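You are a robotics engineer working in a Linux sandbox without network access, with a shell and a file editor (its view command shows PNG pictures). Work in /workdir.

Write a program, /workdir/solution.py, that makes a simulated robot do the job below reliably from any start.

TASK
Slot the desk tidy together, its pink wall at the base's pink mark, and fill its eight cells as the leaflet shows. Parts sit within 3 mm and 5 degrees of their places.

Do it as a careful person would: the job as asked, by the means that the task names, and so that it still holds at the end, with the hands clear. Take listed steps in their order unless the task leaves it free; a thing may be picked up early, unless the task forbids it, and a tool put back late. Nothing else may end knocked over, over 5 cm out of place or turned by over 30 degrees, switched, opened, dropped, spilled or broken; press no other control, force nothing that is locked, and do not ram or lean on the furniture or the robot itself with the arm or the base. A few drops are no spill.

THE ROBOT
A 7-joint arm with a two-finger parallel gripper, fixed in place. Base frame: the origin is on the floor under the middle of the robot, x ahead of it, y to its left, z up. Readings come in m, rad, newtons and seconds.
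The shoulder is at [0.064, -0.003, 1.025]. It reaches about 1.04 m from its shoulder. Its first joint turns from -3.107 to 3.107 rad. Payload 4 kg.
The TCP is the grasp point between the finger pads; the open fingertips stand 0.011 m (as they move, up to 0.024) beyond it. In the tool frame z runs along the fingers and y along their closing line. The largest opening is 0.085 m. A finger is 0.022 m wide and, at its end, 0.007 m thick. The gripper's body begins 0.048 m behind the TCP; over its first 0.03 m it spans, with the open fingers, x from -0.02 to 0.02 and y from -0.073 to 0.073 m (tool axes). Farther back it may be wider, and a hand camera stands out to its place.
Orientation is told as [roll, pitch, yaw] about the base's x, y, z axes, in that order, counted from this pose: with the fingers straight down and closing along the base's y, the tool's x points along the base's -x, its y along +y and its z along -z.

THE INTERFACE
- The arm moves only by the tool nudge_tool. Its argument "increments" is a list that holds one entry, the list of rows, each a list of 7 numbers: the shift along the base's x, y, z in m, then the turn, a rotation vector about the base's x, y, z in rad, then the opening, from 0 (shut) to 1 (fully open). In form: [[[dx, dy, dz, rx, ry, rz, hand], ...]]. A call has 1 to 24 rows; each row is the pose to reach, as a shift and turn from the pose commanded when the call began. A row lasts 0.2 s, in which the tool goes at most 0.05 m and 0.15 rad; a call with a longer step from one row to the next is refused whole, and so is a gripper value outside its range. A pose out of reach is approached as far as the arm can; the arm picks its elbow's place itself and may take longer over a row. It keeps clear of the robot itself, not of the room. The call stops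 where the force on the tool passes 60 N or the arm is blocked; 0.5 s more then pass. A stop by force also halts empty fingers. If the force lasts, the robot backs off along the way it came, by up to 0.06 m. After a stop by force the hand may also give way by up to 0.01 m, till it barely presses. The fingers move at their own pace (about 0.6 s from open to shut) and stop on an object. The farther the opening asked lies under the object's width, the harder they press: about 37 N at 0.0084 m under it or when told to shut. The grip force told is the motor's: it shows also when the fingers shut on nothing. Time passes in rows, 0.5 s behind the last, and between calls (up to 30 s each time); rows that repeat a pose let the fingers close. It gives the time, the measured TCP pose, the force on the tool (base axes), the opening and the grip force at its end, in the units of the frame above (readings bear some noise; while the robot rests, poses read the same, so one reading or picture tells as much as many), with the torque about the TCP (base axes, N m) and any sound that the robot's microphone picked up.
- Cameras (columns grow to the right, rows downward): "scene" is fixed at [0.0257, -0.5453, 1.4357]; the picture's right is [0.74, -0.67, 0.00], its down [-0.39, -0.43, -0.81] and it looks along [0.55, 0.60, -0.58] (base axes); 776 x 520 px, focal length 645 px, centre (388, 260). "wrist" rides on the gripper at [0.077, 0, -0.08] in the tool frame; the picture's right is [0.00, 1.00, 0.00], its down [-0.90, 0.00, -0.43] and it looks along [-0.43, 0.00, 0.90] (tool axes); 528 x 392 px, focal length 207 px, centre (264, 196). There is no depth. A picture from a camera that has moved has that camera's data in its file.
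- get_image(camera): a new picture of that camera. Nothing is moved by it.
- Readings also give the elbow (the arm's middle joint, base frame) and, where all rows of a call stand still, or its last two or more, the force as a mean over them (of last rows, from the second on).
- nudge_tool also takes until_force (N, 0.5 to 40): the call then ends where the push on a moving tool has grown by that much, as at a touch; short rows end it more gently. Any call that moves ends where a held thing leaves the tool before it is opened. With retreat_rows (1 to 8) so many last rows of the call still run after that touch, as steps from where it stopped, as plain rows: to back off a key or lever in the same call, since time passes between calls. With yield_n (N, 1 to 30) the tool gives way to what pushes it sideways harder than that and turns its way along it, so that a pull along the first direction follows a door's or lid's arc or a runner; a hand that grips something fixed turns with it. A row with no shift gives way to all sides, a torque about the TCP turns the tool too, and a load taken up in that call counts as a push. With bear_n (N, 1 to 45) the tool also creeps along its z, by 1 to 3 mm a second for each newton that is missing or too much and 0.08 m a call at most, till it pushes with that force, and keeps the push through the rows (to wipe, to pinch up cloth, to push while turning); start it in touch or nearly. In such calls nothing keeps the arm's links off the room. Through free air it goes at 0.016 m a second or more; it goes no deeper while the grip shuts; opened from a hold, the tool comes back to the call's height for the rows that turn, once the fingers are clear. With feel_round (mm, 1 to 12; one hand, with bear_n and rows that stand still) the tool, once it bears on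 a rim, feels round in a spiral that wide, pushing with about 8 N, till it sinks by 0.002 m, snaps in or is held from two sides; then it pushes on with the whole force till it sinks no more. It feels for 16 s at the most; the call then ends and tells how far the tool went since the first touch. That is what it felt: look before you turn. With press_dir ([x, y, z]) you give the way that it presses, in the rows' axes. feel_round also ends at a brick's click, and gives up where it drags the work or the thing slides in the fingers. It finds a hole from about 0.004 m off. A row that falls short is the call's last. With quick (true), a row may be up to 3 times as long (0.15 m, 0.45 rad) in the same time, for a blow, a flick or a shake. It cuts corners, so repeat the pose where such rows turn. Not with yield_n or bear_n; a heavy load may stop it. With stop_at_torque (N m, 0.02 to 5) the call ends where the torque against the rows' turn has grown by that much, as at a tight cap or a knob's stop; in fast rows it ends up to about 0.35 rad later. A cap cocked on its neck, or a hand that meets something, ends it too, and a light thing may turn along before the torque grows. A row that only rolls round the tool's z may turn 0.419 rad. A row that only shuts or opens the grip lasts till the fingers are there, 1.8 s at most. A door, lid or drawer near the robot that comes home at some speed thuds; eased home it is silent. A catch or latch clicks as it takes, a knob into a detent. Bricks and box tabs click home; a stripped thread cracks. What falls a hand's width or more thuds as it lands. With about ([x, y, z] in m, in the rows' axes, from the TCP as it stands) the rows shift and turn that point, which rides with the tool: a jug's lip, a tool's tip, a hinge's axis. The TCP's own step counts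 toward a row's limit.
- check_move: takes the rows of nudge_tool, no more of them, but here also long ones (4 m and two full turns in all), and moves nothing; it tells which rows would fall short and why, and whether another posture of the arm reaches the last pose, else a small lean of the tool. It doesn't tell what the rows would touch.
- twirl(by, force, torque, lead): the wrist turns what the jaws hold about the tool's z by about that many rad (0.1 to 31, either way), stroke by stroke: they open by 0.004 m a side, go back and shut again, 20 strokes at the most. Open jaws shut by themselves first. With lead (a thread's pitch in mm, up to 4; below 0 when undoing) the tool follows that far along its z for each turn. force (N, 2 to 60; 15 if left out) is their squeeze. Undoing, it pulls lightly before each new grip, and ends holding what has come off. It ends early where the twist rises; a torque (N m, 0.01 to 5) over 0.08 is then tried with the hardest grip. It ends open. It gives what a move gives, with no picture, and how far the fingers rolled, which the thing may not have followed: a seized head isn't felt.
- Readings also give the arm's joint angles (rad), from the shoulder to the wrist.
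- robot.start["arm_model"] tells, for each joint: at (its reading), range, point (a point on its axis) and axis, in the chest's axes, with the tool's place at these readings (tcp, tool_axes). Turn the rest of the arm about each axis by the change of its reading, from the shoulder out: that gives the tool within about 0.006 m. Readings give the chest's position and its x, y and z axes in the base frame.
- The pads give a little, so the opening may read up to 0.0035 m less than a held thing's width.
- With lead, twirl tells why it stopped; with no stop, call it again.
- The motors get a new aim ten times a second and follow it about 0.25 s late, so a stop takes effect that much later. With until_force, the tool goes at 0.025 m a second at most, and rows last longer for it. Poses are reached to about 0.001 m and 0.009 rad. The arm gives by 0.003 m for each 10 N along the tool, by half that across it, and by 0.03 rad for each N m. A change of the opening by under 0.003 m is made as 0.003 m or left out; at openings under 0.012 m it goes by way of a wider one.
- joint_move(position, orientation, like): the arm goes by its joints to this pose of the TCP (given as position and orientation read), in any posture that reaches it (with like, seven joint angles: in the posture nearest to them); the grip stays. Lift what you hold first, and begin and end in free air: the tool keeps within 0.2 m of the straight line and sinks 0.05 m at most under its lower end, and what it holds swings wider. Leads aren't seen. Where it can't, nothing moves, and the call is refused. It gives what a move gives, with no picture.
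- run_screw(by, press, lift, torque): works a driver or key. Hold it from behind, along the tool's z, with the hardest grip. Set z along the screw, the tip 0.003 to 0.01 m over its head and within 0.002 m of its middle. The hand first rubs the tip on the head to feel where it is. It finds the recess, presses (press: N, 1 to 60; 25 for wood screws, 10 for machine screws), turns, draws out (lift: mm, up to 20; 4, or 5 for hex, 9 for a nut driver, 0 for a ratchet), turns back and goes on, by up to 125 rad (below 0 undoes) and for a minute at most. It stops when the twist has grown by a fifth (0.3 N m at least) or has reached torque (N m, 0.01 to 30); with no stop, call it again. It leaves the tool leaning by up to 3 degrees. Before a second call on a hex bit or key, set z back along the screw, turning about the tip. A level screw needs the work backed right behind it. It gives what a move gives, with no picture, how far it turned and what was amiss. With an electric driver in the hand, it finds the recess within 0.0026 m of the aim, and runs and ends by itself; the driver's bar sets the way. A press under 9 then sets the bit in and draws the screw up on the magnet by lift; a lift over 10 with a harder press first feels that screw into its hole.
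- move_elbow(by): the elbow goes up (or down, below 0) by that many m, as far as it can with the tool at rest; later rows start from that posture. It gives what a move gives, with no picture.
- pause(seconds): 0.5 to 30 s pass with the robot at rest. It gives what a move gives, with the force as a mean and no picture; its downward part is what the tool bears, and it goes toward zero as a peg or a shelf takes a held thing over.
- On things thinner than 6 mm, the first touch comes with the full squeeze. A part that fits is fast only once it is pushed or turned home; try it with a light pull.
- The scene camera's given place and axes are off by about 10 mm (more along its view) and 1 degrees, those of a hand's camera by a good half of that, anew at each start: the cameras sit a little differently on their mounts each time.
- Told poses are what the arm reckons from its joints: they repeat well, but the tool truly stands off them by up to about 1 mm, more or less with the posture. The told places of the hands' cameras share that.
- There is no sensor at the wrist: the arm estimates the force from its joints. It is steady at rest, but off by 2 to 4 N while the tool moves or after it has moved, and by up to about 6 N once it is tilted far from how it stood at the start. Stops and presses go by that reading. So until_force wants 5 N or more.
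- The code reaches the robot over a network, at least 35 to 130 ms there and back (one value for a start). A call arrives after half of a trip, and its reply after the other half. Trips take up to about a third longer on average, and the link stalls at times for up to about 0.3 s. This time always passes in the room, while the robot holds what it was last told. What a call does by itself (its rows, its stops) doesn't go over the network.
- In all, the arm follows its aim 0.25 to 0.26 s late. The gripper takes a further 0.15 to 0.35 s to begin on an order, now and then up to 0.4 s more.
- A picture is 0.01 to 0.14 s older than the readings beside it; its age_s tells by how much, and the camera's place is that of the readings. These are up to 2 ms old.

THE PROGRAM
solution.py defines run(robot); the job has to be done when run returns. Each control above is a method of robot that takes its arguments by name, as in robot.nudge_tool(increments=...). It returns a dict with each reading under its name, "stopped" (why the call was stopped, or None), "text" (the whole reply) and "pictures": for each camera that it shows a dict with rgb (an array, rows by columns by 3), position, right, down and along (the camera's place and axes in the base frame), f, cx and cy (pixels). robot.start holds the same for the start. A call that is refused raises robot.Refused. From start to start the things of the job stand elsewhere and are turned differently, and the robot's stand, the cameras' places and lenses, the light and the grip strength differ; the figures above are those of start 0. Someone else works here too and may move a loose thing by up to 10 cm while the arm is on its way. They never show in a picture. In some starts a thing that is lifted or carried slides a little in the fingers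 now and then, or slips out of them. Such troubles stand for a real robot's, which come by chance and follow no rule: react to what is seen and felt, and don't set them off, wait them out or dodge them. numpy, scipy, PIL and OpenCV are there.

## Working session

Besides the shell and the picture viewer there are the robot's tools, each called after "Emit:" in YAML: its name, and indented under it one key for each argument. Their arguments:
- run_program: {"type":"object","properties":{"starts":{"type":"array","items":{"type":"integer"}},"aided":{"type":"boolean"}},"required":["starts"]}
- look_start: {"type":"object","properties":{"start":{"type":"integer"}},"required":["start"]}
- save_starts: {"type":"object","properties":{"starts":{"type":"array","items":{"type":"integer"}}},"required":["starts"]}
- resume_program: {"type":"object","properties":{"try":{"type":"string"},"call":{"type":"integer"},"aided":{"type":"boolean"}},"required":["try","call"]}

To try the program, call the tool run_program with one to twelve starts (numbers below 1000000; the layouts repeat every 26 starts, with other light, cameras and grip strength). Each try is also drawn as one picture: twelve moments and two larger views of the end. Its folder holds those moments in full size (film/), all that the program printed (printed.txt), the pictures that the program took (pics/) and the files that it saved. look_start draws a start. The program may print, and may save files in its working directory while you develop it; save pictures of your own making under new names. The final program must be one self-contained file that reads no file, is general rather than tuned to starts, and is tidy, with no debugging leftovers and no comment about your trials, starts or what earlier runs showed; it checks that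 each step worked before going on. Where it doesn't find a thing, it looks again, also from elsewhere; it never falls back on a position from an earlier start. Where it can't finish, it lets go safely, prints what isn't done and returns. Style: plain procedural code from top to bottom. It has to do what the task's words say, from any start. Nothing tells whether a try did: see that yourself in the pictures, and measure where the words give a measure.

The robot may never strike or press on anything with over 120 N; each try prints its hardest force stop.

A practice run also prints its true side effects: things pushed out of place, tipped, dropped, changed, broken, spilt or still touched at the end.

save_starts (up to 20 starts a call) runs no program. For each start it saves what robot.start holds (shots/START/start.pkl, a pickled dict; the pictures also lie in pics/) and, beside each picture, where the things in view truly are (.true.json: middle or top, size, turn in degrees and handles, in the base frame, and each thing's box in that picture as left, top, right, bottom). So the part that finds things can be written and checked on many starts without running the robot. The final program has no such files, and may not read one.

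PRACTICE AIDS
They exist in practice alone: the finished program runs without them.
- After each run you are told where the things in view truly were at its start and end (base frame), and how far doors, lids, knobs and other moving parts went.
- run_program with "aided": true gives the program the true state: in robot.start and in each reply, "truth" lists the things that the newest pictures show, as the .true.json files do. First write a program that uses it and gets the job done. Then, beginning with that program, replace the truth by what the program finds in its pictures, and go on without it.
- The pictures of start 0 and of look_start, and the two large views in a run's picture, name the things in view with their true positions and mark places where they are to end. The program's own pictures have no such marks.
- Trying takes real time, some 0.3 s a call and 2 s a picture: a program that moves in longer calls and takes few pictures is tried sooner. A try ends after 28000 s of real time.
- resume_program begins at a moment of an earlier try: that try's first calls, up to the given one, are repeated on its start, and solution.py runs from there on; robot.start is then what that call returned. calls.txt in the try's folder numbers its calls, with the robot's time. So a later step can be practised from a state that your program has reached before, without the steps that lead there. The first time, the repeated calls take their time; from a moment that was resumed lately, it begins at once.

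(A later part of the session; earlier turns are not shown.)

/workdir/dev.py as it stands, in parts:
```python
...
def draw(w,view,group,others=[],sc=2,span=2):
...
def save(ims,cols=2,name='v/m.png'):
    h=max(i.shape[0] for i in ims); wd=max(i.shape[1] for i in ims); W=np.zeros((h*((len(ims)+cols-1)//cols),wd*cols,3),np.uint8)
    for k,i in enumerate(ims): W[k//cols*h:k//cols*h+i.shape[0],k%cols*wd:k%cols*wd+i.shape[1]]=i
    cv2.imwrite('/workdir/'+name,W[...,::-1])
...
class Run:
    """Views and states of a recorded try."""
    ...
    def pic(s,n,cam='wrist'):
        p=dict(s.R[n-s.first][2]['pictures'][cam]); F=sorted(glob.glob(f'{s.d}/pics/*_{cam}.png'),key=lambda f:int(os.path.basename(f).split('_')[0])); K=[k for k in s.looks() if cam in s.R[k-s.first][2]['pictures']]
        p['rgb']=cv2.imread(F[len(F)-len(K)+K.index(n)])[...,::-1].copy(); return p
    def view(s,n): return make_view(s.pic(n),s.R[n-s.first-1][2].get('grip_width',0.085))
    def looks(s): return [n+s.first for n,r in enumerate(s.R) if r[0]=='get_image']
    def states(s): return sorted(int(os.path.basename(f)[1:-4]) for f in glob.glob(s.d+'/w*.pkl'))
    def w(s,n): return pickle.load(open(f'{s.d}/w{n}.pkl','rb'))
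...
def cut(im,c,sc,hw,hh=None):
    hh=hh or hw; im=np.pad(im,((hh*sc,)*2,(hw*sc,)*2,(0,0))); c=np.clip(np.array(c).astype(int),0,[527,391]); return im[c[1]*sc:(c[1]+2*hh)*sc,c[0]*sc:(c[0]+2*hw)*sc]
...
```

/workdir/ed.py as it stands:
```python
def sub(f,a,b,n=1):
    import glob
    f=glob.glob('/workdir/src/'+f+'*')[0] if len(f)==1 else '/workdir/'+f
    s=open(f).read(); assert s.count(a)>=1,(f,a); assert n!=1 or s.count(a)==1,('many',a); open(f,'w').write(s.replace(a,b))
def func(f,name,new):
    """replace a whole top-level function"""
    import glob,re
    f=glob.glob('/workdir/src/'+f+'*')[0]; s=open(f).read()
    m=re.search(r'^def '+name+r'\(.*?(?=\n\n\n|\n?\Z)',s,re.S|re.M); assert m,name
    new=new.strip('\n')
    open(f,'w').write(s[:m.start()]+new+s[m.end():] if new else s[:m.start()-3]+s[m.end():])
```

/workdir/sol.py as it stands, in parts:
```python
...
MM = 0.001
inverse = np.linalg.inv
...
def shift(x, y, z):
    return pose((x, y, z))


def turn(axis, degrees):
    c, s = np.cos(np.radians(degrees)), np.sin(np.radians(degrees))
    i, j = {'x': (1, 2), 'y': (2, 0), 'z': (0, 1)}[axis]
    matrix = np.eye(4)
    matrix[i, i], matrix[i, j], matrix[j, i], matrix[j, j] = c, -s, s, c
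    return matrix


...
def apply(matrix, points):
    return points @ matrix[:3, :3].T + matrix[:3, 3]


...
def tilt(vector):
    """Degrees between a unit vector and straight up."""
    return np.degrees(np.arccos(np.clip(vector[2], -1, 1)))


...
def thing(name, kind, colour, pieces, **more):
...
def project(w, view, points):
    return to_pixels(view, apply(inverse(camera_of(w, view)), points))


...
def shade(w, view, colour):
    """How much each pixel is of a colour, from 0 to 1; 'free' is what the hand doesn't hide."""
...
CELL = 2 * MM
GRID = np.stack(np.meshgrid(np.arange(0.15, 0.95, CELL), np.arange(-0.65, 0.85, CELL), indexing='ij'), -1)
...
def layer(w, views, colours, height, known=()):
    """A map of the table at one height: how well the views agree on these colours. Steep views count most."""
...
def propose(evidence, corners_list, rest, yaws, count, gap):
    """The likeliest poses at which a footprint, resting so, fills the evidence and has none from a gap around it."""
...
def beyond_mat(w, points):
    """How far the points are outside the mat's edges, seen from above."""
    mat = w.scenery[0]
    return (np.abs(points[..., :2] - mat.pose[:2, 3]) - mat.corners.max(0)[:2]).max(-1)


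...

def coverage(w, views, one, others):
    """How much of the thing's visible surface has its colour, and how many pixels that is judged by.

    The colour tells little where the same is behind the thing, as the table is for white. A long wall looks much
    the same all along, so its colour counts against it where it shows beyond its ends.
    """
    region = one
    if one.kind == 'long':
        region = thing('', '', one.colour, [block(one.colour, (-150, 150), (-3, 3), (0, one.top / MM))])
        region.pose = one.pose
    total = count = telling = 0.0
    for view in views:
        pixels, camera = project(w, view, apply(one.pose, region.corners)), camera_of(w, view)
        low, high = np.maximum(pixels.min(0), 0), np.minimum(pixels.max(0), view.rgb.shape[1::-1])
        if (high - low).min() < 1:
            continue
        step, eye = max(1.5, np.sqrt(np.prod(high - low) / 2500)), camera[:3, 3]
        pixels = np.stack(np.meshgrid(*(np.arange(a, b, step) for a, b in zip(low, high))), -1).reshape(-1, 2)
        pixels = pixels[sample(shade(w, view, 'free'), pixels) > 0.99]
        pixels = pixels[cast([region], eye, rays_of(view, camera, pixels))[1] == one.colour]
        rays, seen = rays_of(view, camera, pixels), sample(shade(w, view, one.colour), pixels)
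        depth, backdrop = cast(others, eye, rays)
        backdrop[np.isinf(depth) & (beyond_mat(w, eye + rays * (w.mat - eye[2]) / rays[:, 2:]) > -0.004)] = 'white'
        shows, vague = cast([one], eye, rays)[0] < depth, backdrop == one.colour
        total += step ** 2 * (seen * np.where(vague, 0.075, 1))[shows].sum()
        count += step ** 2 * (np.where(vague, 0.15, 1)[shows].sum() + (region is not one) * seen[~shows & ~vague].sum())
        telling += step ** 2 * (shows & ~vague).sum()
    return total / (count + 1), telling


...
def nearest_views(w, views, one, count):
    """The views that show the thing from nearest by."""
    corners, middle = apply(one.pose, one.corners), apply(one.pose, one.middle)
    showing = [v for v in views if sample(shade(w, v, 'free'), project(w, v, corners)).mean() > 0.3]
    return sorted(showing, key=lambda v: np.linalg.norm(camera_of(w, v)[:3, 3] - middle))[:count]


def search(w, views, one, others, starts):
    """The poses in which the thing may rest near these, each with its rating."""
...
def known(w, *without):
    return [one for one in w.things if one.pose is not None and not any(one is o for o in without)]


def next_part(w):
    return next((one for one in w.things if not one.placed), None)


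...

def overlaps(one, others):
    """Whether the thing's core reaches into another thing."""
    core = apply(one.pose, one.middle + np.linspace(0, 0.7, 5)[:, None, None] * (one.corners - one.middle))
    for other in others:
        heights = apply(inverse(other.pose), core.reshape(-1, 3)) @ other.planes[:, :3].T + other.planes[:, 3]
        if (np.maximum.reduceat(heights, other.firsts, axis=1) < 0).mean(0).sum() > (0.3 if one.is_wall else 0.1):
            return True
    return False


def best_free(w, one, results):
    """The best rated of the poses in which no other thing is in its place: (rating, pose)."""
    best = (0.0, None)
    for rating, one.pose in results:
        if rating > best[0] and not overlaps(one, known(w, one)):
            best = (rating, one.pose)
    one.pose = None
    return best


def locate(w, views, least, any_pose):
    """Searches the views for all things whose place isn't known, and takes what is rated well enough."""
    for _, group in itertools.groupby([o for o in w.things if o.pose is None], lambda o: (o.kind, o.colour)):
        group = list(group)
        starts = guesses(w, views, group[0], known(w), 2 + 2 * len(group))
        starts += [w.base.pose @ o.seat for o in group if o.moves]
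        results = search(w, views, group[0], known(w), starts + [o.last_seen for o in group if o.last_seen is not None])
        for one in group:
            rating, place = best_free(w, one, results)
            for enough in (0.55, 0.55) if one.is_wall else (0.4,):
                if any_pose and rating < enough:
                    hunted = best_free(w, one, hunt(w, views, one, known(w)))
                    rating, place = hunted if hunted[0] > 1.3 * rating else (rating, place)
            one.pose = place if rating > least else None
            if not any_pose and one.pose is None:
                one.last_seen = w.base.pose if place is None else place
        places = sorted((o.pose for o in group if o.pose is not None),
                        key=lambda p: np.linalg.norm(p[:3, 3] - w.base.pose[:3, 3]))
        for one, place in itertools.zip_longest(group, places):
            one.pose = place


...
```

```bash
cd /workdir; f(){ awk -v a=$2 -v b=$3 '$1>=a && $1<=b' runs/040_start$1/log.txt | grep -v 'tidy 0\|TEXT\|drive True\|RECOVER\|refind\|SURVEY\|misfit' | cut -c1-190; }; grep -n 'LETGO' runs/040_start414/log.txt; f 414 117 330
```

```text
149: 147  LETGO cross wall 2 27 32
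 117  inspect cross wall 1 0.4
 117 == ADVANCE cross wall 2 t 218.7 cpu 25
 117  pick cross wall 2 at [710.7 -74.3 746.5] grip [ 5.5  0.  60. ] lean 0 spin 0 open 0.026 seat handtilt 0
 120   loose cross wall 2 0.82 [-0.4 -0.  -0.1 -0.   0.1  0.1] 
 122   loose cross wall 2 0.82 [ 0.2 -0.  -0.1  0.   0.  -0.1] 
 124  grip True 0.0061 36.9
 125    STOP stopped in row 6: the held thing left the tool; the commanded pose is now the measured one
 125    SETBACK the cross wall 2 slipped out of the fingers
 128 == ADVANCE cross wall 2 t 236.4 cpu 26
 138    search cross wall 2 [0.2, 0.19, 0.19, 0.19, 0.18, 0.18, 0.01, 0.01]
 138    hunt cross wall 2 [0.77, 0.77, 0.36, 0.22]
 138   located cross wall 2 [ 723.9 -101.8  781.4] 
 138 == ADVANCE cross wall 2 t 254.0 cpu 32
 138  pick cross wall 2 at [ 711.1 -174.5  746.1] grip [ 5.5  0.  60. ] lean 0 spin 0 open 0.026 seat handtilt 0
 141   loose cross wall 2 0.76 [-0.7  0.3  0.   0.  -0.  -0.1] 
 143   loose cross wall 2 0.7 [ 0.1 -0.2  0.1 -0.   0.   0.1] 
 145  grip True 0.0061 37.3
 147  LETGO cross wall 2 27 32
 150  grip True 0.0 30.3
 150  SETBACK the cross wall 2 slipped out of the fingers
 153 == ADVANCE cross wall 2 t 286.0 cpu 33
 163    search cross wall 2 [0.24, 0.23, 0.19, 0.19, 0.13, 0.12, 0.03, 0.02]
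 163    hunt cross wall 2 [0.76, 0.76, 0.76, 0.76]
 163   located cross wall 2 [636.9 154.2 818.7] 
 163 == ADVANCE cross wall 2 t 303.6 cpu 40
 163  pick cross wall 2 at [630.2 187.  816.9] grip [-24.   18.9  23.1] lean 90 spin 5 open 0.065 ('carry', [705.0, 438.0, 783.0], 106) handtilt 14
 166   loose cross wall 2 0.78 [-0.2 -0.3 -0.1  0.2 -0.1 -0.8] 
 168   loose cross wall 2 0.77 [-0.2 -0.1  0.  -0.3  0.1  0.5] 
 170  grip True 0.0481 37.6
 174   STOP stopped in row 22: the force on the tool changed by as much as was asked; the commanded pose now lies on the row's line, as far along as the tool got
 174  drive False touch 7 miss [ 0.1 -1.   6.5] [ 0.  -0.1 -0.1] F [0.1 0.7 1. ] w 0.0481
 175 == ADVANCE cross wall 2 t 342.8 cpu 44
 185    search cross wall 2 [0.83, 0.26, 0.25, 0.24, 0.23, 0.22, 0.22, 0.04]
 185   located cross wall 2 [706.  405.3 772.1] 
 185 == ADVANCE cross wall 2 t 358.9 cpu 47
 185  pick cross wall 2 at [ 711.2 -224.6  746.2] grip [ 5.5  0.  60. ] lean 10 spin 0 open 0.026 seat handtilt 10
 188   loose cross wall 2 0.83 [-1.1 -0.   0.   0.1  0.   0.2] 
 190   loose cross wall 2 0.78 [ 0.5  0.1 -0.  -0.  -0.  -0.1] 
 192  grip True 0.0061 36.5
 194   held 0.54 [ 0.2  0.   0.   0.   0.2 -0. ] 
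 196   held 0.57 [-0.  0.  0.  0.  0. -0.] 
 198   held 0.54 [ 0.  0.  0. -0. -0.  0.] 
 202  insert 19.4
 208  inspect cross wall 2 0.37
 208 == ADVANCE cross wall 3 t 400.6 cpu 48
 208  pick cross wall 3 at [ 710.7 -124.3  746.2] grip [40.2  0.  72.8] lean 14 spin 3 open 0.028 ('carry', [514.0, 470.0, 746.0], 0) handtilt 24
 211   loose cross wall 3 0.62 [-0.6  0.2 -0.2  3.  -0.1  0.3] 
 213   loose cross wall 3 0.54 [-0.7  0.6 -0.8  0.7  0.6 -0.1] 
 217  grip False 0.0107 37.6
 219  grip True 0.0061 36.8
 222  held 0.04 [-0. -0.  0.  0. -0. -0.] 
 222  SETBACK the cross wall 3 has shifted in the fingers
 225  ASIDE
 228    STOP stopped in row 16: the force on the tool changed by as much as was asked; the commanded pose now lies on the row's line, as far along as the tool got
 228   drive False touch 7 miss [ 0.4  0.7 33.9] [ 0.1 -0.1  0. ] F [0.7 0.  0.9] w 0.0061
 229 == ADVANCE cross wall 3 t 448.2 cpu 51
 240   LOWCOVER black box 0.32 324
 240   LOWCOVER red pot 0.43 3287
 240    search cross wall 3 [0.18, 0.02, 0.0, 0.0, 0.0, 0.0, 0.0, 0.0]
 240    hunt cross wall 3 [0.34, 0.28, 0.24, 0.18]
 240    hunt cross wall 3 [0.28, 0.27, 0.26, 0.26]
 240   located cross wall 3 None 
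 252   LOWCOVER cross wall 4 0.26 5859
 252   LOWCOVER green bottle 0.29 3092
 252   LOWCOVER blue box 0.39 4743
 252   LOWCOVER black box 0.46 5926
 252   LOWCOVER red pot 0.47 6728
 252    search cross wall 3 [0.26, 0.18, 0.16, 0.13, 0.12, 0.02, 0.0, 0.0]
 252    hunt cross wall 3 [0.34, 0.33, 0.32, 0.18]
 252    hunt cross wall 3 [0.35, 0.27, 0.18, 0.17]
 252   located cross wall 3 [ 490.  -130.9  757.2] 
 252 == ADVANCE cross wall 3 t 490.9 cpu 64
 252  pick cross wall 3 at [ 495.5 -129.7  790.2] grip [ -0.    0.  -10.4] lean 180 spin -87 open 0.026 ('carry', [608.0, -24.0, 801.0], 142) handtilt 10
 255   loose cross wall 3 0.27 [ 0.1  0.1  0.   0.  -0.1  0.4] 
 255   LOWCOVER cross wall 4 0.1 2588
 255   LOWCOVER green bottle 0.17 1184
 255   SETBACK the cross wall 4 is not where it was
 258 == ADVANCE cross wall 3 t 509.3 cpu 66
 268    search cross wall 4 [0.23, 0.22, 0.2, 0.2, 0.03, 0.03, 0.03, 0.02]
 268    hunt cross wall 4 [0.74, 0.74, 0.74, 0.74]
 268    search green bottle [0.64, 0.61, 0.07, 0.06, 0.05, 0.03, 0.02, 0.02]
 268   located cross wall 4 [746.  -42.7 766.3] 
 268   located green bottle [ 507.  -184.8  803.2] 
 268 == ADVANCE cross wall 3 t 527.2 cpu 71
 268  pick cross wall 3 at [ 495.6 -129.6  790.2] grip [ -0.    0.  -10.4] lean 180 spin -87 open 0.026 ('carry', [608.0, -24.0, 801.0], 142) handtilt 10
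 272   loose cross wall 3 0.34 [-0.3 -0.1  0.  -0.3  0.1  1. ] 
 274   loose cross wall 3 0.17 [ -10.6   -5.5    0.6   -3.   -14.  -177.5] 
 274   SETBACK the cross wall 3 is not where it was
 277 == ADVANCE cross wall 3 t 549.8 cpu 73
 287    search cross wall 3 [0.2, 0.17, 0.17, 0.15, 0.15, 0.12, 0.09, 0.0]
 287    hunt cross wall 3 [0.27, 0.27, 0.24, 0.24]
 287    hunt cross wall 3 [0.31, 0.3, 0.29, 0.24]
 287   located cross wall 3 None 
 299    search cross wall 3 [0.27, 0.2, 0.17, 0.15, 0.14, 0.13, 0.12, 0.01]
 299    hunt cross wall 3 [0.26, 0.24, 0.22, 0.22]
 299    hunt cross wall 3 [0.26, 0.26, 0.24, 0.13]
 299   located cross wall 3 [801.9 103.9 780.2] 
 299 == ADVANCE cross wall 3 t 591.0 cpu 88
 299  pick cross wall 3 at [809.3 103.1 747.6] grip [ 5.5  0.  60. ] lean 0 spin 90 open 0.026 seat handtilt 13
 302   loose cross wall 3 0.17 [-31.   -0.3  -1.5  12.7  -1.4   0.5] 
 302   SETBACK the cross wall 3 is not where it was
 305 == ADVANCE cross wall 3 t 612.5 cpu 89
 315    search cross wall 3 [0.17, 0.0, 0.0, 0.0, 0.0, 0.0, 0.0, 0.0]
 315    hunt cross wall 3 [0.32, 0.3, 0.3, 0.19]
 315    hunt cross wall 3 [0.34, 0.3, 0.27, 0.24]
 315   located cross wall 3 None 
 327    search cross wall 3 [0.18, 0.17, 0.16, 0.15, 0.14, 0.13, 0.13, 0.12]
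 327    hunt cross wall 3 [0.3, 0.29, 0.27, 0.18]
 327    hunt cross wall 3 [0.34, 0.28, 0.28, 0.23]
 327   located cross wall 3 [486.6  86.9 762.1] 
 327 == ADVANCE cross wall 3 t 653.4 cpu 106
 327  pick cross wall 3 at [492.4  94.9 794.1] grip [ -0.    0.  -10.4] lean 180 spin 93 open 0.026 ('carry', [608.0, -24.0, 801.0], 142) handtilt 17
 330   loose cross wall 3 0.35 [  -1.9    2.5   -0.1   -1.6    5.8 -179. ] 
 330   SETBACK the cross wall 3 is not where it was
```

```bash
cd /workdir && awk '$1>=208 && $1<=252' runs/040_start414/log.txt | cut -c1-170; cat > m5.py <<'E'
from dev import *
r=Run(glob.glob(f'runs/*{sys.argv[1]}')[-1]); ims=[]
for k in map(int,sys.argv[2:]):
    k=[x for x in r.looks() if x>=k][0]; im=r.pic(k)['rgb'].copy(); cv2.putText(im,str(k),(5,20),0,0.7,(255,255,0),2); ims.append(im)
save(ims,3)
E
python m5.py 040_start414 211 213 222 225 233 235 237 239 248
```

```text
 208  tidy 0.79 [-0.1  0.1  0.  -0.1]
 208  misfit cross wall 2 3.89 [ 0.5 -0.2 19.4  0.1 -0.1  0.1] 
 208  inspect cross wall 2 0.37
 208  misfit cross wall 2 0.08 [ 0.   0.1 -0.3 -0.3  0.1  0.1] 
 208 == ADVANCE cross wall 3 t 400.6 cpu 48
 208  pick cross wall 3 at [ 710.7 -124.3  746.2] grip [40.2  0.  72.8] lean 14 spin 3 open 0.028 ('carry', [514.0, 470.0, 746.0], 0) handtilt 24
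 211   loose cross wall 3 0.62 [-0.6  0.2 -0.2  3.  -0.1  0.3] 
 213   loose cross wall 3 0.54 [-0.7  0.6 -0.8  0.7  0.6 -0.1] 
 214  drive True touch 9 miss [ 0.1  0.5 -0.2] [-0.1  0.2  0.1] F [0.6 0.4 0.8] w 0.0275
 217  grip False 0.0107 37.6
 218  drive True touch 20 miss [-0.4  0.5 -0.3] [ 0.2 -0.1  0. ] F [ 0.1 -0.2 -1.1] w 0.0061
 219  grip True 0.0061 36.8
 222  held 0.04 [-0. -0.  0.  0. -0. -0.] 
 222  SETBACK the cross wall 3 has shifted in the fingers
 222 RECOVER
 225   tidy 0.78 [10.   4.3  0.   1.3]
 225   tidy 0.78 [-0.4  0.3  0.   1.3]
 225   tidy 0.38 [ 0. -0.  0.  0.]
 225   tidy 0.24 [0. 0. 0. 0.]
 225   tidy 0.02 [-0.  0.  0.  0.]
 225  refind [10.   4.3  0.   1.3]
 225  ASIDE
 228    STOP stopped in row 16: the force on the tool changed by as much as was asked; the commanded pose now lies on the row's line, as far along as the tool got
 228   drive False touch 7 miss [ 0.4  0.7 33.9] [ 0.1 -0.1  0. ] F [0.7 0.  0.9] w 0.0061
 229 == ADVANCE cross wall 3 t 448.2 cpu 51
 229  SURVEY cross wall 3
 240   tidy 0.79 [ 0.1 -0.   0.1  0. ]
 240   LOWCOVER black box 0.32 324
 240   LOWCOVER red pot 0.43 3287
 240    search cross wall 3 [0.18, 0.02, 0.0, 0.0, 0.0, 0.0, 0.0, 0.0]
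 240    hunt cross wall 3 [0.34, 0.28, 0.24, 0.18]
 240    hunt cross wall 3 [0.28, 0.27, 0.26, 0.26]
 240   located cross wall 3 None 
 252   tidy 0.76 [-0. -0.  0. -0.]
 252   LOWCOVER cross wall 4 0.26 5859
 252   LOWCOVER green bottle 0.29 3092
 252   LOWCOVER blue box 0.39 4743
 252   LOWCOVER black box 0.46 5926
 252   LOWCOVER red pot 0.47 6728
 252    search cross wall 3 [0.26, 0.18, 0.16, 0.13, 0.12, 0.02, 0.0, 0.0]
 252    hunt cross wall 3 [0.34, 0.33, 0.32, 0.18]
 252    hunt cross wall 3 [0.35, 0.27, 0.18, 0.17]
 252   located cross wall 3 [ 490.  -130.9  757.2] 
 252  misfit cross wall 3 84.73 [-158.2 -197.7  -37.7 -121.  -125.2   12.1] 
 252 == ADVANCE cross wall 3 t 490.9 cpu 64
 252  pick cross wall 3 at [ 495.5 -129.7  790.2] grip [ -0.    0.  -10.4] lean 180 spin -87 open 0.026 ('carry', [608.0, -24.0, 801.0], 142) handtilt 10
```

View /workdir/v/m.png

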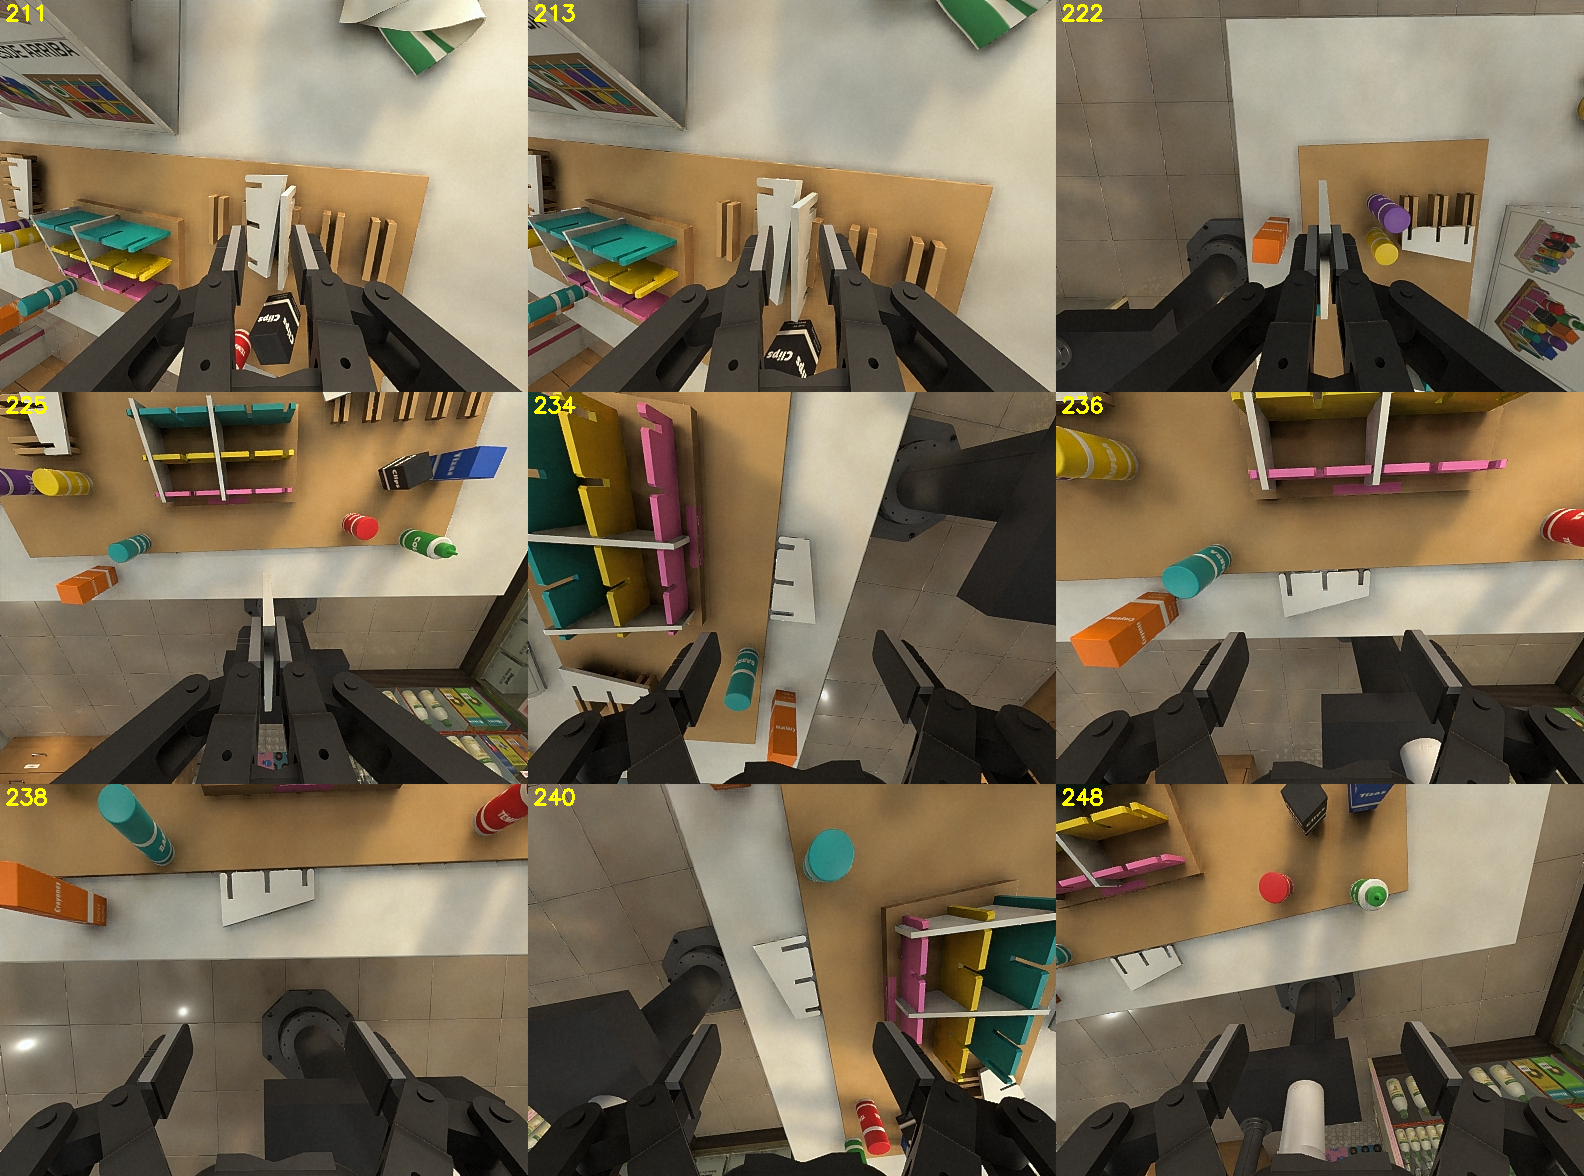

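```bash
cd /workdir && f(){ awk -v a=$2 -v b=$3 '$1>=a && $1<=b' runs/040_start$1/log.txt | grep -v 'tidy 0\|TEXT\|drive True\|RECOVER\|refind\|SURVEY\|misfit\|ADVANCE' | cut -c1-170; }; grep 'LETGO' runs/040_start417/log.txt; n=$(grep 'SETBACK the cross wall 5 slip' runs/040_start417/log.txt | awk '{print $1}'); f 417 $n $((n+175))
```

```text
  33  LETGO pink wall 8 25
 219  LETGO cross wall 2 25 27
 312    STOP stopped in row 5: the held thing left the tool; the commanded pose is now the measured one
 312    SETBACK the cross wall 5 slipped out of the fingers
 325    search cross wall 5 [0.24, 0.22, 0.2, 0.02, 0.02, 0.01, 0.01, 0.0]
 325    hunt cross wall 5 [0.28, 0.26, 0.21, 0.21]
 325    hunt cross wall 5 [0.28, 0.26, 0.2, 0.19]
 325   located cross wall 5 None 
 337    search cross wall 5 [0.16, 0.16, 0.15, 0.15, 0.14, 0.13, 0.13, 0.05]
 337    hunt cross wall 5 [0.27, 0.23, 0.2, 0.18]
 337    hunt cross wall 5 [0.26, 0.25, 0.21, 0.16]
 337   located cross wall 5 [ 707.2 -347.3  748.7] 
 337  pick blue box at [ 645.4 -403.9  739.4] grip [-3.2  0.  84.8] lean 12 spin -76 open 0.056 ('carry', [542.0, 330.0, 746.0], 0) handtilt 12
 340   loose blue box 0.49 [-0.7 -0.4 -1.6  0.   0.   2.4] 
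 342   loose blue box 0.55 [-0.3 -0.1 -0.7 -0.   0.  -0. ] 
 344  grip True 0.036 26.8
 347  held 0.71 [-0.  -0.   0.3 -0.  -0.1 -0. ] 
 350   STOP stopped in row 10: the force on the tool changed by as much as was asked; the commanded pose now lies on the row's line, as far along as the tool got
 350  drive False touch 7 miss [ 0.3 -0.6  5.8] [0.1 0.1 0.2] F [ 0.5 -0.2  2. ] w 0.036
 351  pick cross wall 5 at [ 706.2 -366.1  721. ] grip [-46.2   0.   55.4] lean 14 spin 12 open 0.029 ('carry', [626.0, -286.0, 746.0], 0) handtilt 6
 355   loose cross wall 5 0.42 [ 1.7 25.  10.  31.4 -7.1  5.6] 
 355   SETBACK the cross wall 5 is not where it was
 368    search cross wall 5 [0.23, 0.23, 0.2, 0.13, 0.11, 0.11, 0.02, 0.0]
 368    hunt cross wall 5 [0.33, 0.22, 0.19, 0.14]
 368    hunt cross wall 5 [0.25, 0.23, 0.22, 0.06]
 368   located cross wall 5 None 
 380    search cross wall 5 [0.19, 0.18, 0.17, 0.16, 0.14, 0.11, 0.11, 0.01]
 380    hunt cross wall 5 [0.26, 0.23, 0.18, 0.12]
 380    hunt cross wall 5 [0.24, 0.23, 0.13, 0.09]
 380   located cross wall 5 [ 709.1 -346.5  749.8] 
 380  pick cross wall 5 at [ 707.9 -365.3  722. ] grip [-55.9   0.   52.9] lean 14 spin 12 open 0.029 ('carry', [626.0, -286.0, 746.0], 0) handtilt 6
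 383   loose cross wall 5 0.34 [-0.8 23.9  8.9 31.2 -7.4  6.3] 
 383   SETBACK the cross wall 5 is not where it was
 396    search cross wall 5 [0.29, 0.27, 0.27, 0.25, 0.23, 0.21, 0.18, 0.0]
 396    hunt cross wall 5 [0.39, 0.26, 0.25, 0.15]
 396    hunt cross wall 5 [0.2, 0.2, 0.18, 0.12]
 396   located cross wall 5 [ 713.  -352.5  736. ] 
 396  pick cross wall 5 at [ 707.  -337.   765.1] grip [ 54.    0.  -19.4] lean 180 spin 12 open 0.028 ('carry', [580.0, -296.0, 800.0], 142) handtilt 11
 399   loose cross wall 5 0.45 [  -0.2    0.3    0.6    6.9    6.7 -177.6] 
 399   SETBACK the cross wall 5 is not where it was
 412    search cross wall 5 [0.36, 0.28, 0.23, 0.22, 0.22, 0.22, 0.21, 0.21]
 412    hunt cross wall 5 [0.3, 0.27, 0.26, 0.26]
 412    hunt cross wall 5 [0.25, 0.23, 0.1, 0.09]
 412   located cross wall 5 [ 714.2 -354.4  737.1] 
 412  pick cross wall 5 at [ 706.7 -337.   764.8] grip [-54.   -0.  -19.4] lean 180 spin 12 open 0.031 ('carry', [552.0, -128.0, 800.0], 142) handtilt 8
 415   loose cross wall 5 0.44 [ 0.2  0.8 -1.3  4.4  3.4  2.1] 
 417   loose cross wall 5 0.28 [  -0.1    0.8   -1.1   -0.2    2.9 -179.2] 
 417   SETBACK the cross wall 5 is not where it was
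 430    search cross wall 5 [0.39, 0.26, 0.23, 0.22, 0.03, 0.02, 0.0, 0.0]
 430    hunt cross wall 5 [0.23, 0.2, 0.09, 0.06]
 430    hunt cross wall 5 [0.26, 0.25, 0.19, 0.17]
 430   located cross wall 5 [ 714.1 -353.2  736.3] 
 430  pick cross wall 5 at [ 706.8 -337.1  764.8] grip [ 54.    0.  -19.4] lean 180 spin 13 open 0.031 ('carry', [580.0, -296.0, 800.0], 142) handtilt 9
 433   loose cross wall 5 0.38 [  -0.1   -1.4   -1.     5.    -5.4 -178.5] 
 433   SETBACK the cross wall 5 is not where it was
 446    search cross wall 5 [0.35, 0.27, 0.24, 0.22, 0.22, 0.21, 0.2, 0.02]
 446    hunt cross wall 5 [0.3, 0.29, 0.26, 0.22]
 446    hunt cross wall 5 [0.27, 0.26, 0.25, 0.24]
 446   located cross wall 5 [ 713.7 -353.1  736.8] 
 446  pick cross wall 5 at [ 706.8 -336.9  765.3] grip [-54.   -0.  -19.4] lean 180 spin 12 open 0.031 ('carry', [552.0, -128.0, 800.0], 142) handtilt 8
 449   loose cross wall 5 0.38 [-0.2  0.5 -0.4  0.7  3.9  2. ] 
 451   loose cross wall 5 0.29 [-0.1  1.3 -1.9  2.5  0.4  0.9] 
 455  grip False 0.0 20.5
 457  SETBACK the fingers did not get hold of the cross wall 5
 470    search cross wall 5 [0.29, 0.24, 0.18, 0.16, 0.16, 0.16, 0.16, 0.02]
 470    hunt cross wall 5 [0.38, 0.3, 0.22, 0.15]
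 470    hunt cross wall 5 [0.3, 0.24, 0.2, 0.19]
 470   located cross wall 5 [ 716.1 -360.9  726.5] 
 470  pick cross wall 5 at [ 714.4 -345.4  756.2] grip [ 54.    0.  -19.4] lean 180 spin 5 open 0.031 ('carry', [580.0, -296.0, 800.0], 142) handtilt 7
 473   loose cross wall 5 0.33 [ 0.6  0.   0.1  0.4 -0.6  0.5] 
 475   loose cross wall 5 0.28 [ 0.3  0.1  0.5  0.9 -1.9  1.1] 
 479  grip False 0.0 21.3
 481  SETBACK the fingers did not get hold of the cross wall 5
```

```bash
cd /workdir && cat > m6.py <<'E'
from dev import *
ims=[]
for s,n,c in (('040_start417',325,(0.715,-0.388,0.746)),('040_start414',240,(0.448,0.207,0.743))):
    r=Run('runs/'+s); w=r.w([k for k in r.states() if k<n][-1])
    for k in [x for x in r.looks() if x<=n][-4:]:
        v=r.view(k); im=cv2.resize(np.clip(v.rgb*w.balance,0,255).astype(np.uint8),None,fx=3,fy=3,interpolation=cv2.INTER_CUBIC)
        ims.append(cut(im,project(w,v,np.array(c)),3,60,55))
save(ims,4)
E
python m6.py
```

```text
(no output)
```

View /workdir/v/m.png

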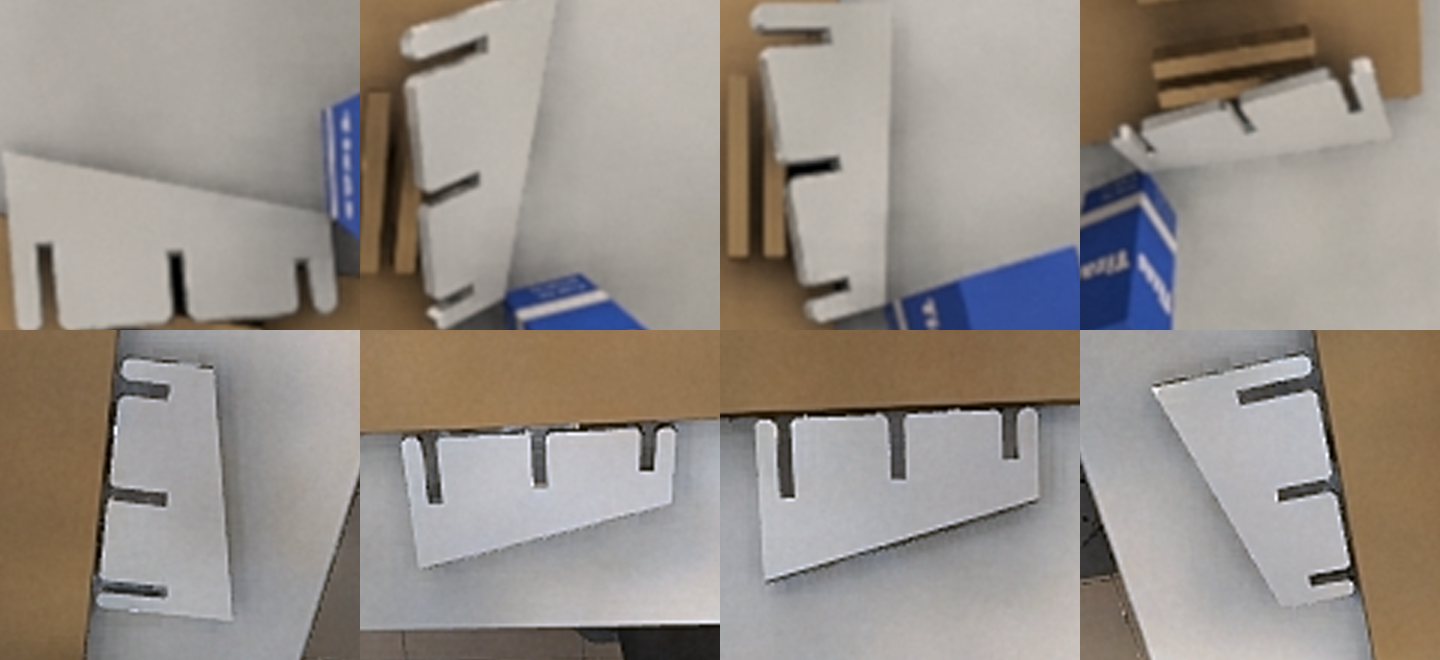

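```bash
cd /workdir && cat > e7.py <<'E'
from ed import *
sub('b','''def coverage(w, views, one, others):
''','''def guesses_by_notches(w, views, one, others):
    """Poses in which a cross wall might lie flat beside the mat. It is as white as the table, but for its notches."""
    dark = layer(w, views, ['hole'], w.mat, others + w.scenery[2:]) * (np.abs(beyond_mat(w, GRID) - 0.04) < 0.1)
    notches = [np.vstack([low, low * (1, 1, 0)]) for low in (p.corners[p.corners[:, 2] < 0.033]
                                                             for p in one.pieces[1::2])]
    return [guess for face in (90, -90) for guess in propose(
        dark, notches, shift(0, 0, w.table + 4 * MM) @ turn('x', face), range(0, 360, 5), 2, 0.002)]


def coverage(w, views, one, others):
''')
func('e','overlaps','''def overlaps(w, one):
    """Whether the thing's core reaches into the table or into another thing."""
    core = apply(one.pose, one.middle + np.linspace(0, 0.7, 5)[:, None, None] * (one.corners - one.middle))
    for other in known(w, one):
        heights = apply(inverse(other.pose), core.reshape(-1, 3)) @ other.planes[:, :3].T + other.planes[:, 3]
        if (np.maximum.reduceat(heights, other.firsts, axis=1) < 0).mean(0).sum() > (0.3 if one.is_wall else 0.1):
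            return True
    return core[..., 2].min() < w.table - 3 * MM
''')
sub('e',"not overlaps(one, known(w, one))","not overlaps(w, one)")
sub('e',"""        starts += [w.base.pose @ o.seat for o in group if o.moves]
        results = search(w, views, group[0], known(w), starts + [o.last_seen for o in group if o.last_seen is not None])
""","""        starts += [w.base.pose @ o.seat for o in group if o.moves]
        starts += [o.last_seen for o in group if o.last_seen is not None]
        if any_pose and group[0].kind == 'cross':
            starts += guesses_by_notches(w, views, group[0], known(w))
        results = search(w, views, group[0], known(w), starts)
""")
E
python e7.py; cat > m7.py <<'E'
from dev import *
ims=[]
for s,n,c in (('040_start417',325,(0.715,-0.388,0.746)),('040_start417',368,(0.715,-0.388,0.746)),('040_start417',412,(0.715,-0.388,0.746)),('040_start414',240,(0.448,0.207,0.743))):
    r=Run('runs/'+s); w=r.w([k for k in r.states() if k<n][-1]); o=next_part(w); o.pose=None
    V=[r.view(k) for k in [x for x in r.looks() if x<=n][-4:]]
    t0=time.time(); G=guesses_by_notches(w,V,o,known(w)); print(s,n,len(G),time.time()-t0)
    R=search(w,V,o,known(w),G)
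    for (q,p),g in zip(R,G):
        o.pose=p; print('  ',round(q,2),(apply(g,o.middle)-c)*1000,(apply(p,o.middle)-c)*1000,round(tilt(p[:3,2])),np.round(coverage(w,nearest_views(w,V,o,3),o,known(w,o)),2))
    o.pose=max(R,key=lambda x:x[0])[1]
    for v in V: ims.append(cut(draw(w,v,[o],known(w,o),sc=3),project(w,v,np.array(c)),3,55,42))
save(ims,4)
E
python m7.py
```

```text
040_start417 325 4 1.9024620056152344
   0.01 [-352.01  166.18   -2.16] [-346.21  163.91   -2.38] 90 [0.31 0.  ]
   0.0 [-367.99  265.82   -2.16] [-364.56  263.4    -2.31] 90 [0.11 0.  ]
   0.02 [205.18 114.99  -2.16] [210.87 111.36  -2.09] 90 [0.47 0.  ]
   0.01 [-385.99  171.82   -2.16] [-378.48  169.2    -2.5 ] 90 [0.23 0.  ]
040_start417 368 4 1.8613944053649902
   0.01 [207.18  83.01  -2.16] [206.25  83.11  -2.14] 90 [0.46 0.  ]
   0.0 [-384.48  -61.46   -2.16] [-385.44  -59.96   -2.14] 90 [0.06 0.  ]
   0.01 [205.18 108.99  -2.16] [207.27 106.13  -2.18] 90 [0.46 0.  ]
   0.01 [-346.01  -52.18   -2.16] [-346.97  -52.65   -2.12] 90 [0.35 0.  ]
040_start417 412 4 1.8489925861358643
   0.01 [-370.37  204.92   -2.16] [-371.74  202.69   -2.13] 90 [0.18 0.  ]
   0.01 [207.18  85.01  -2.16] [207.24  84.75  -2.15] 90 [0.46 0.  ]
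   0.02 [-374.37  156.92   -2.16] [-374.99  158.34   -2.12] 90 [0.19 0.  ]
   0.01 [205.18 114.99  -2.16] [209.17 111.35  -2.18] 90 [0.47 0.  ]
040_start414 240 4 1.8416719436645508
   0.03 [43.37  3.92  1.26] [45.14  3.22  1.3 ] 90 [   0.12 6327.  ]
   0.22 [4.63 0.08 1.26] [0.04 1.05 1.35] 90 [  0.58 362.25]
   0.4 [2.5  1.   1.26] [0.3  0.89 0.94] 90 [  0.59 411.43]
   0.04 [41.37  3.92  1.26] [40.27  3.78  1.29] 90 [   0.15 5391.62]
```

View /workdir/v/m.png

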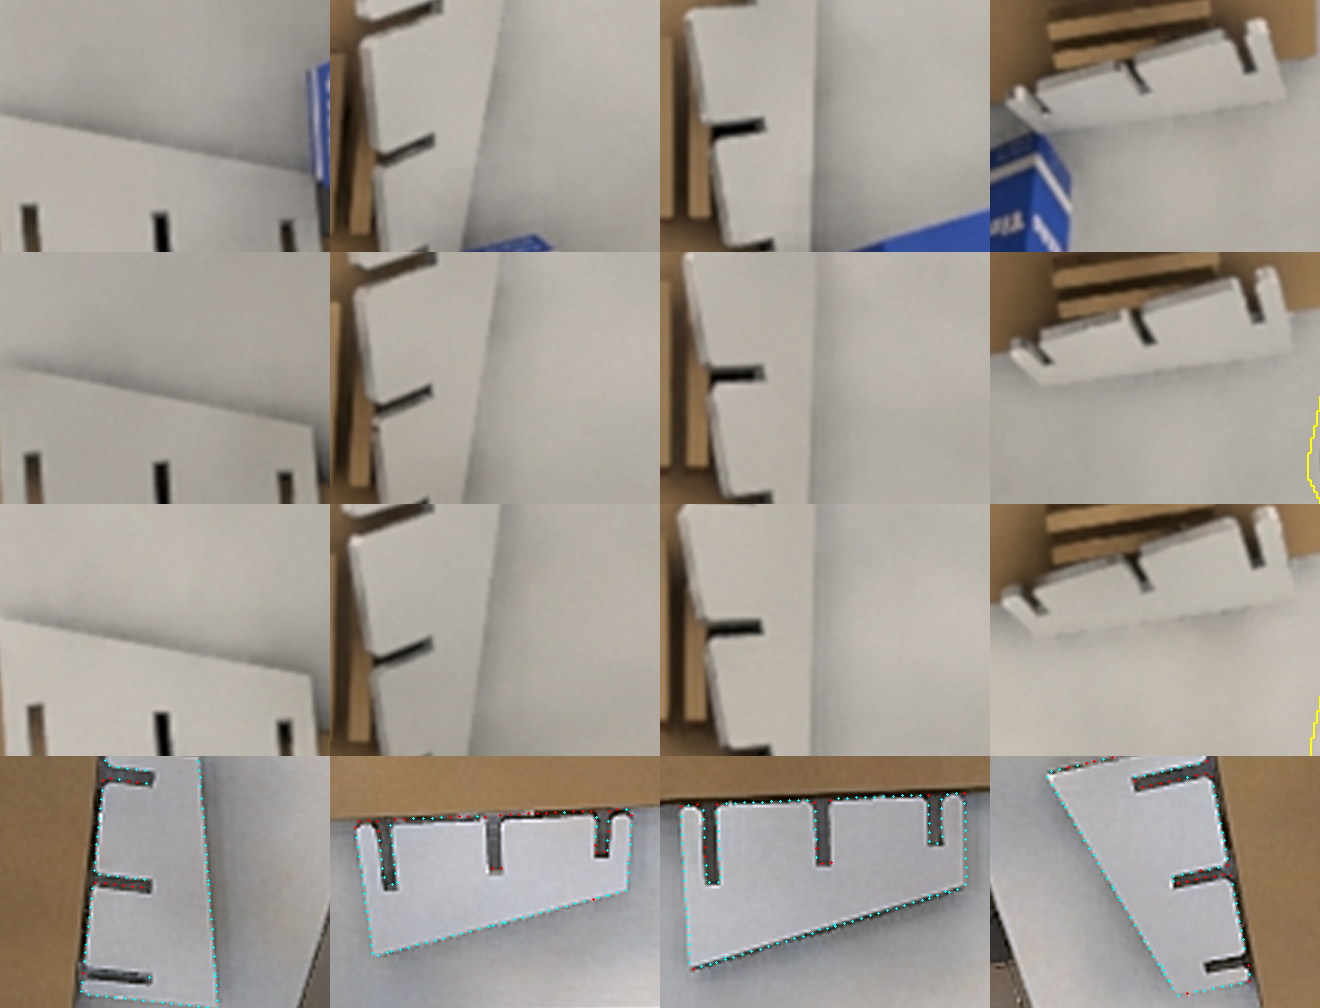

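```bash
cd /workdir && cat > m8.py <<'E'
from dev import *
ims=[]
for s,n,c in (('040_start417',325,(0.715,-0.388,0.746)),('040_start417',412,(0.715,-0.388,0.746)),('040_start414',240,(0.448,0.207,0.743))):
    r=Run('runs/'+s); w=r.w([k for k in r.states() if k<n][-1]); o=next_part(w); o.pose=None
    V=[r.view(k) for k in [x for x in r.looks() if x<=n][-4:]]
    i,j=np.round((np.array(c[:2])-GRID[0,0])/CELL).astype(int)
    for col,h,kn in (('hole',0,known(w)+w.scenery[2:]),('hole',0.008,known(w)+w.scenery[2:]),('white',0.004,known(w))):
        L=layer(w,V,[col],w.mat+h,kn)[i-60:i+60,j-60:j+60]
        ims.append(cv2.resize(np.dstack([L*255]*3).astype(np.uint8),None,fx=2.5,fy=2.5,interpolation=0))
    v=V[1]; ims.append(cut(cv2.resize(np.dstack([shade(w,v,'hole')*255]*3).astype(np.uint8),None,fx=2,fy=2),project(w,v,np.array(c)),2,75,75))
save(ims,4)
E
python m8.py
```

```text
(no output)
```

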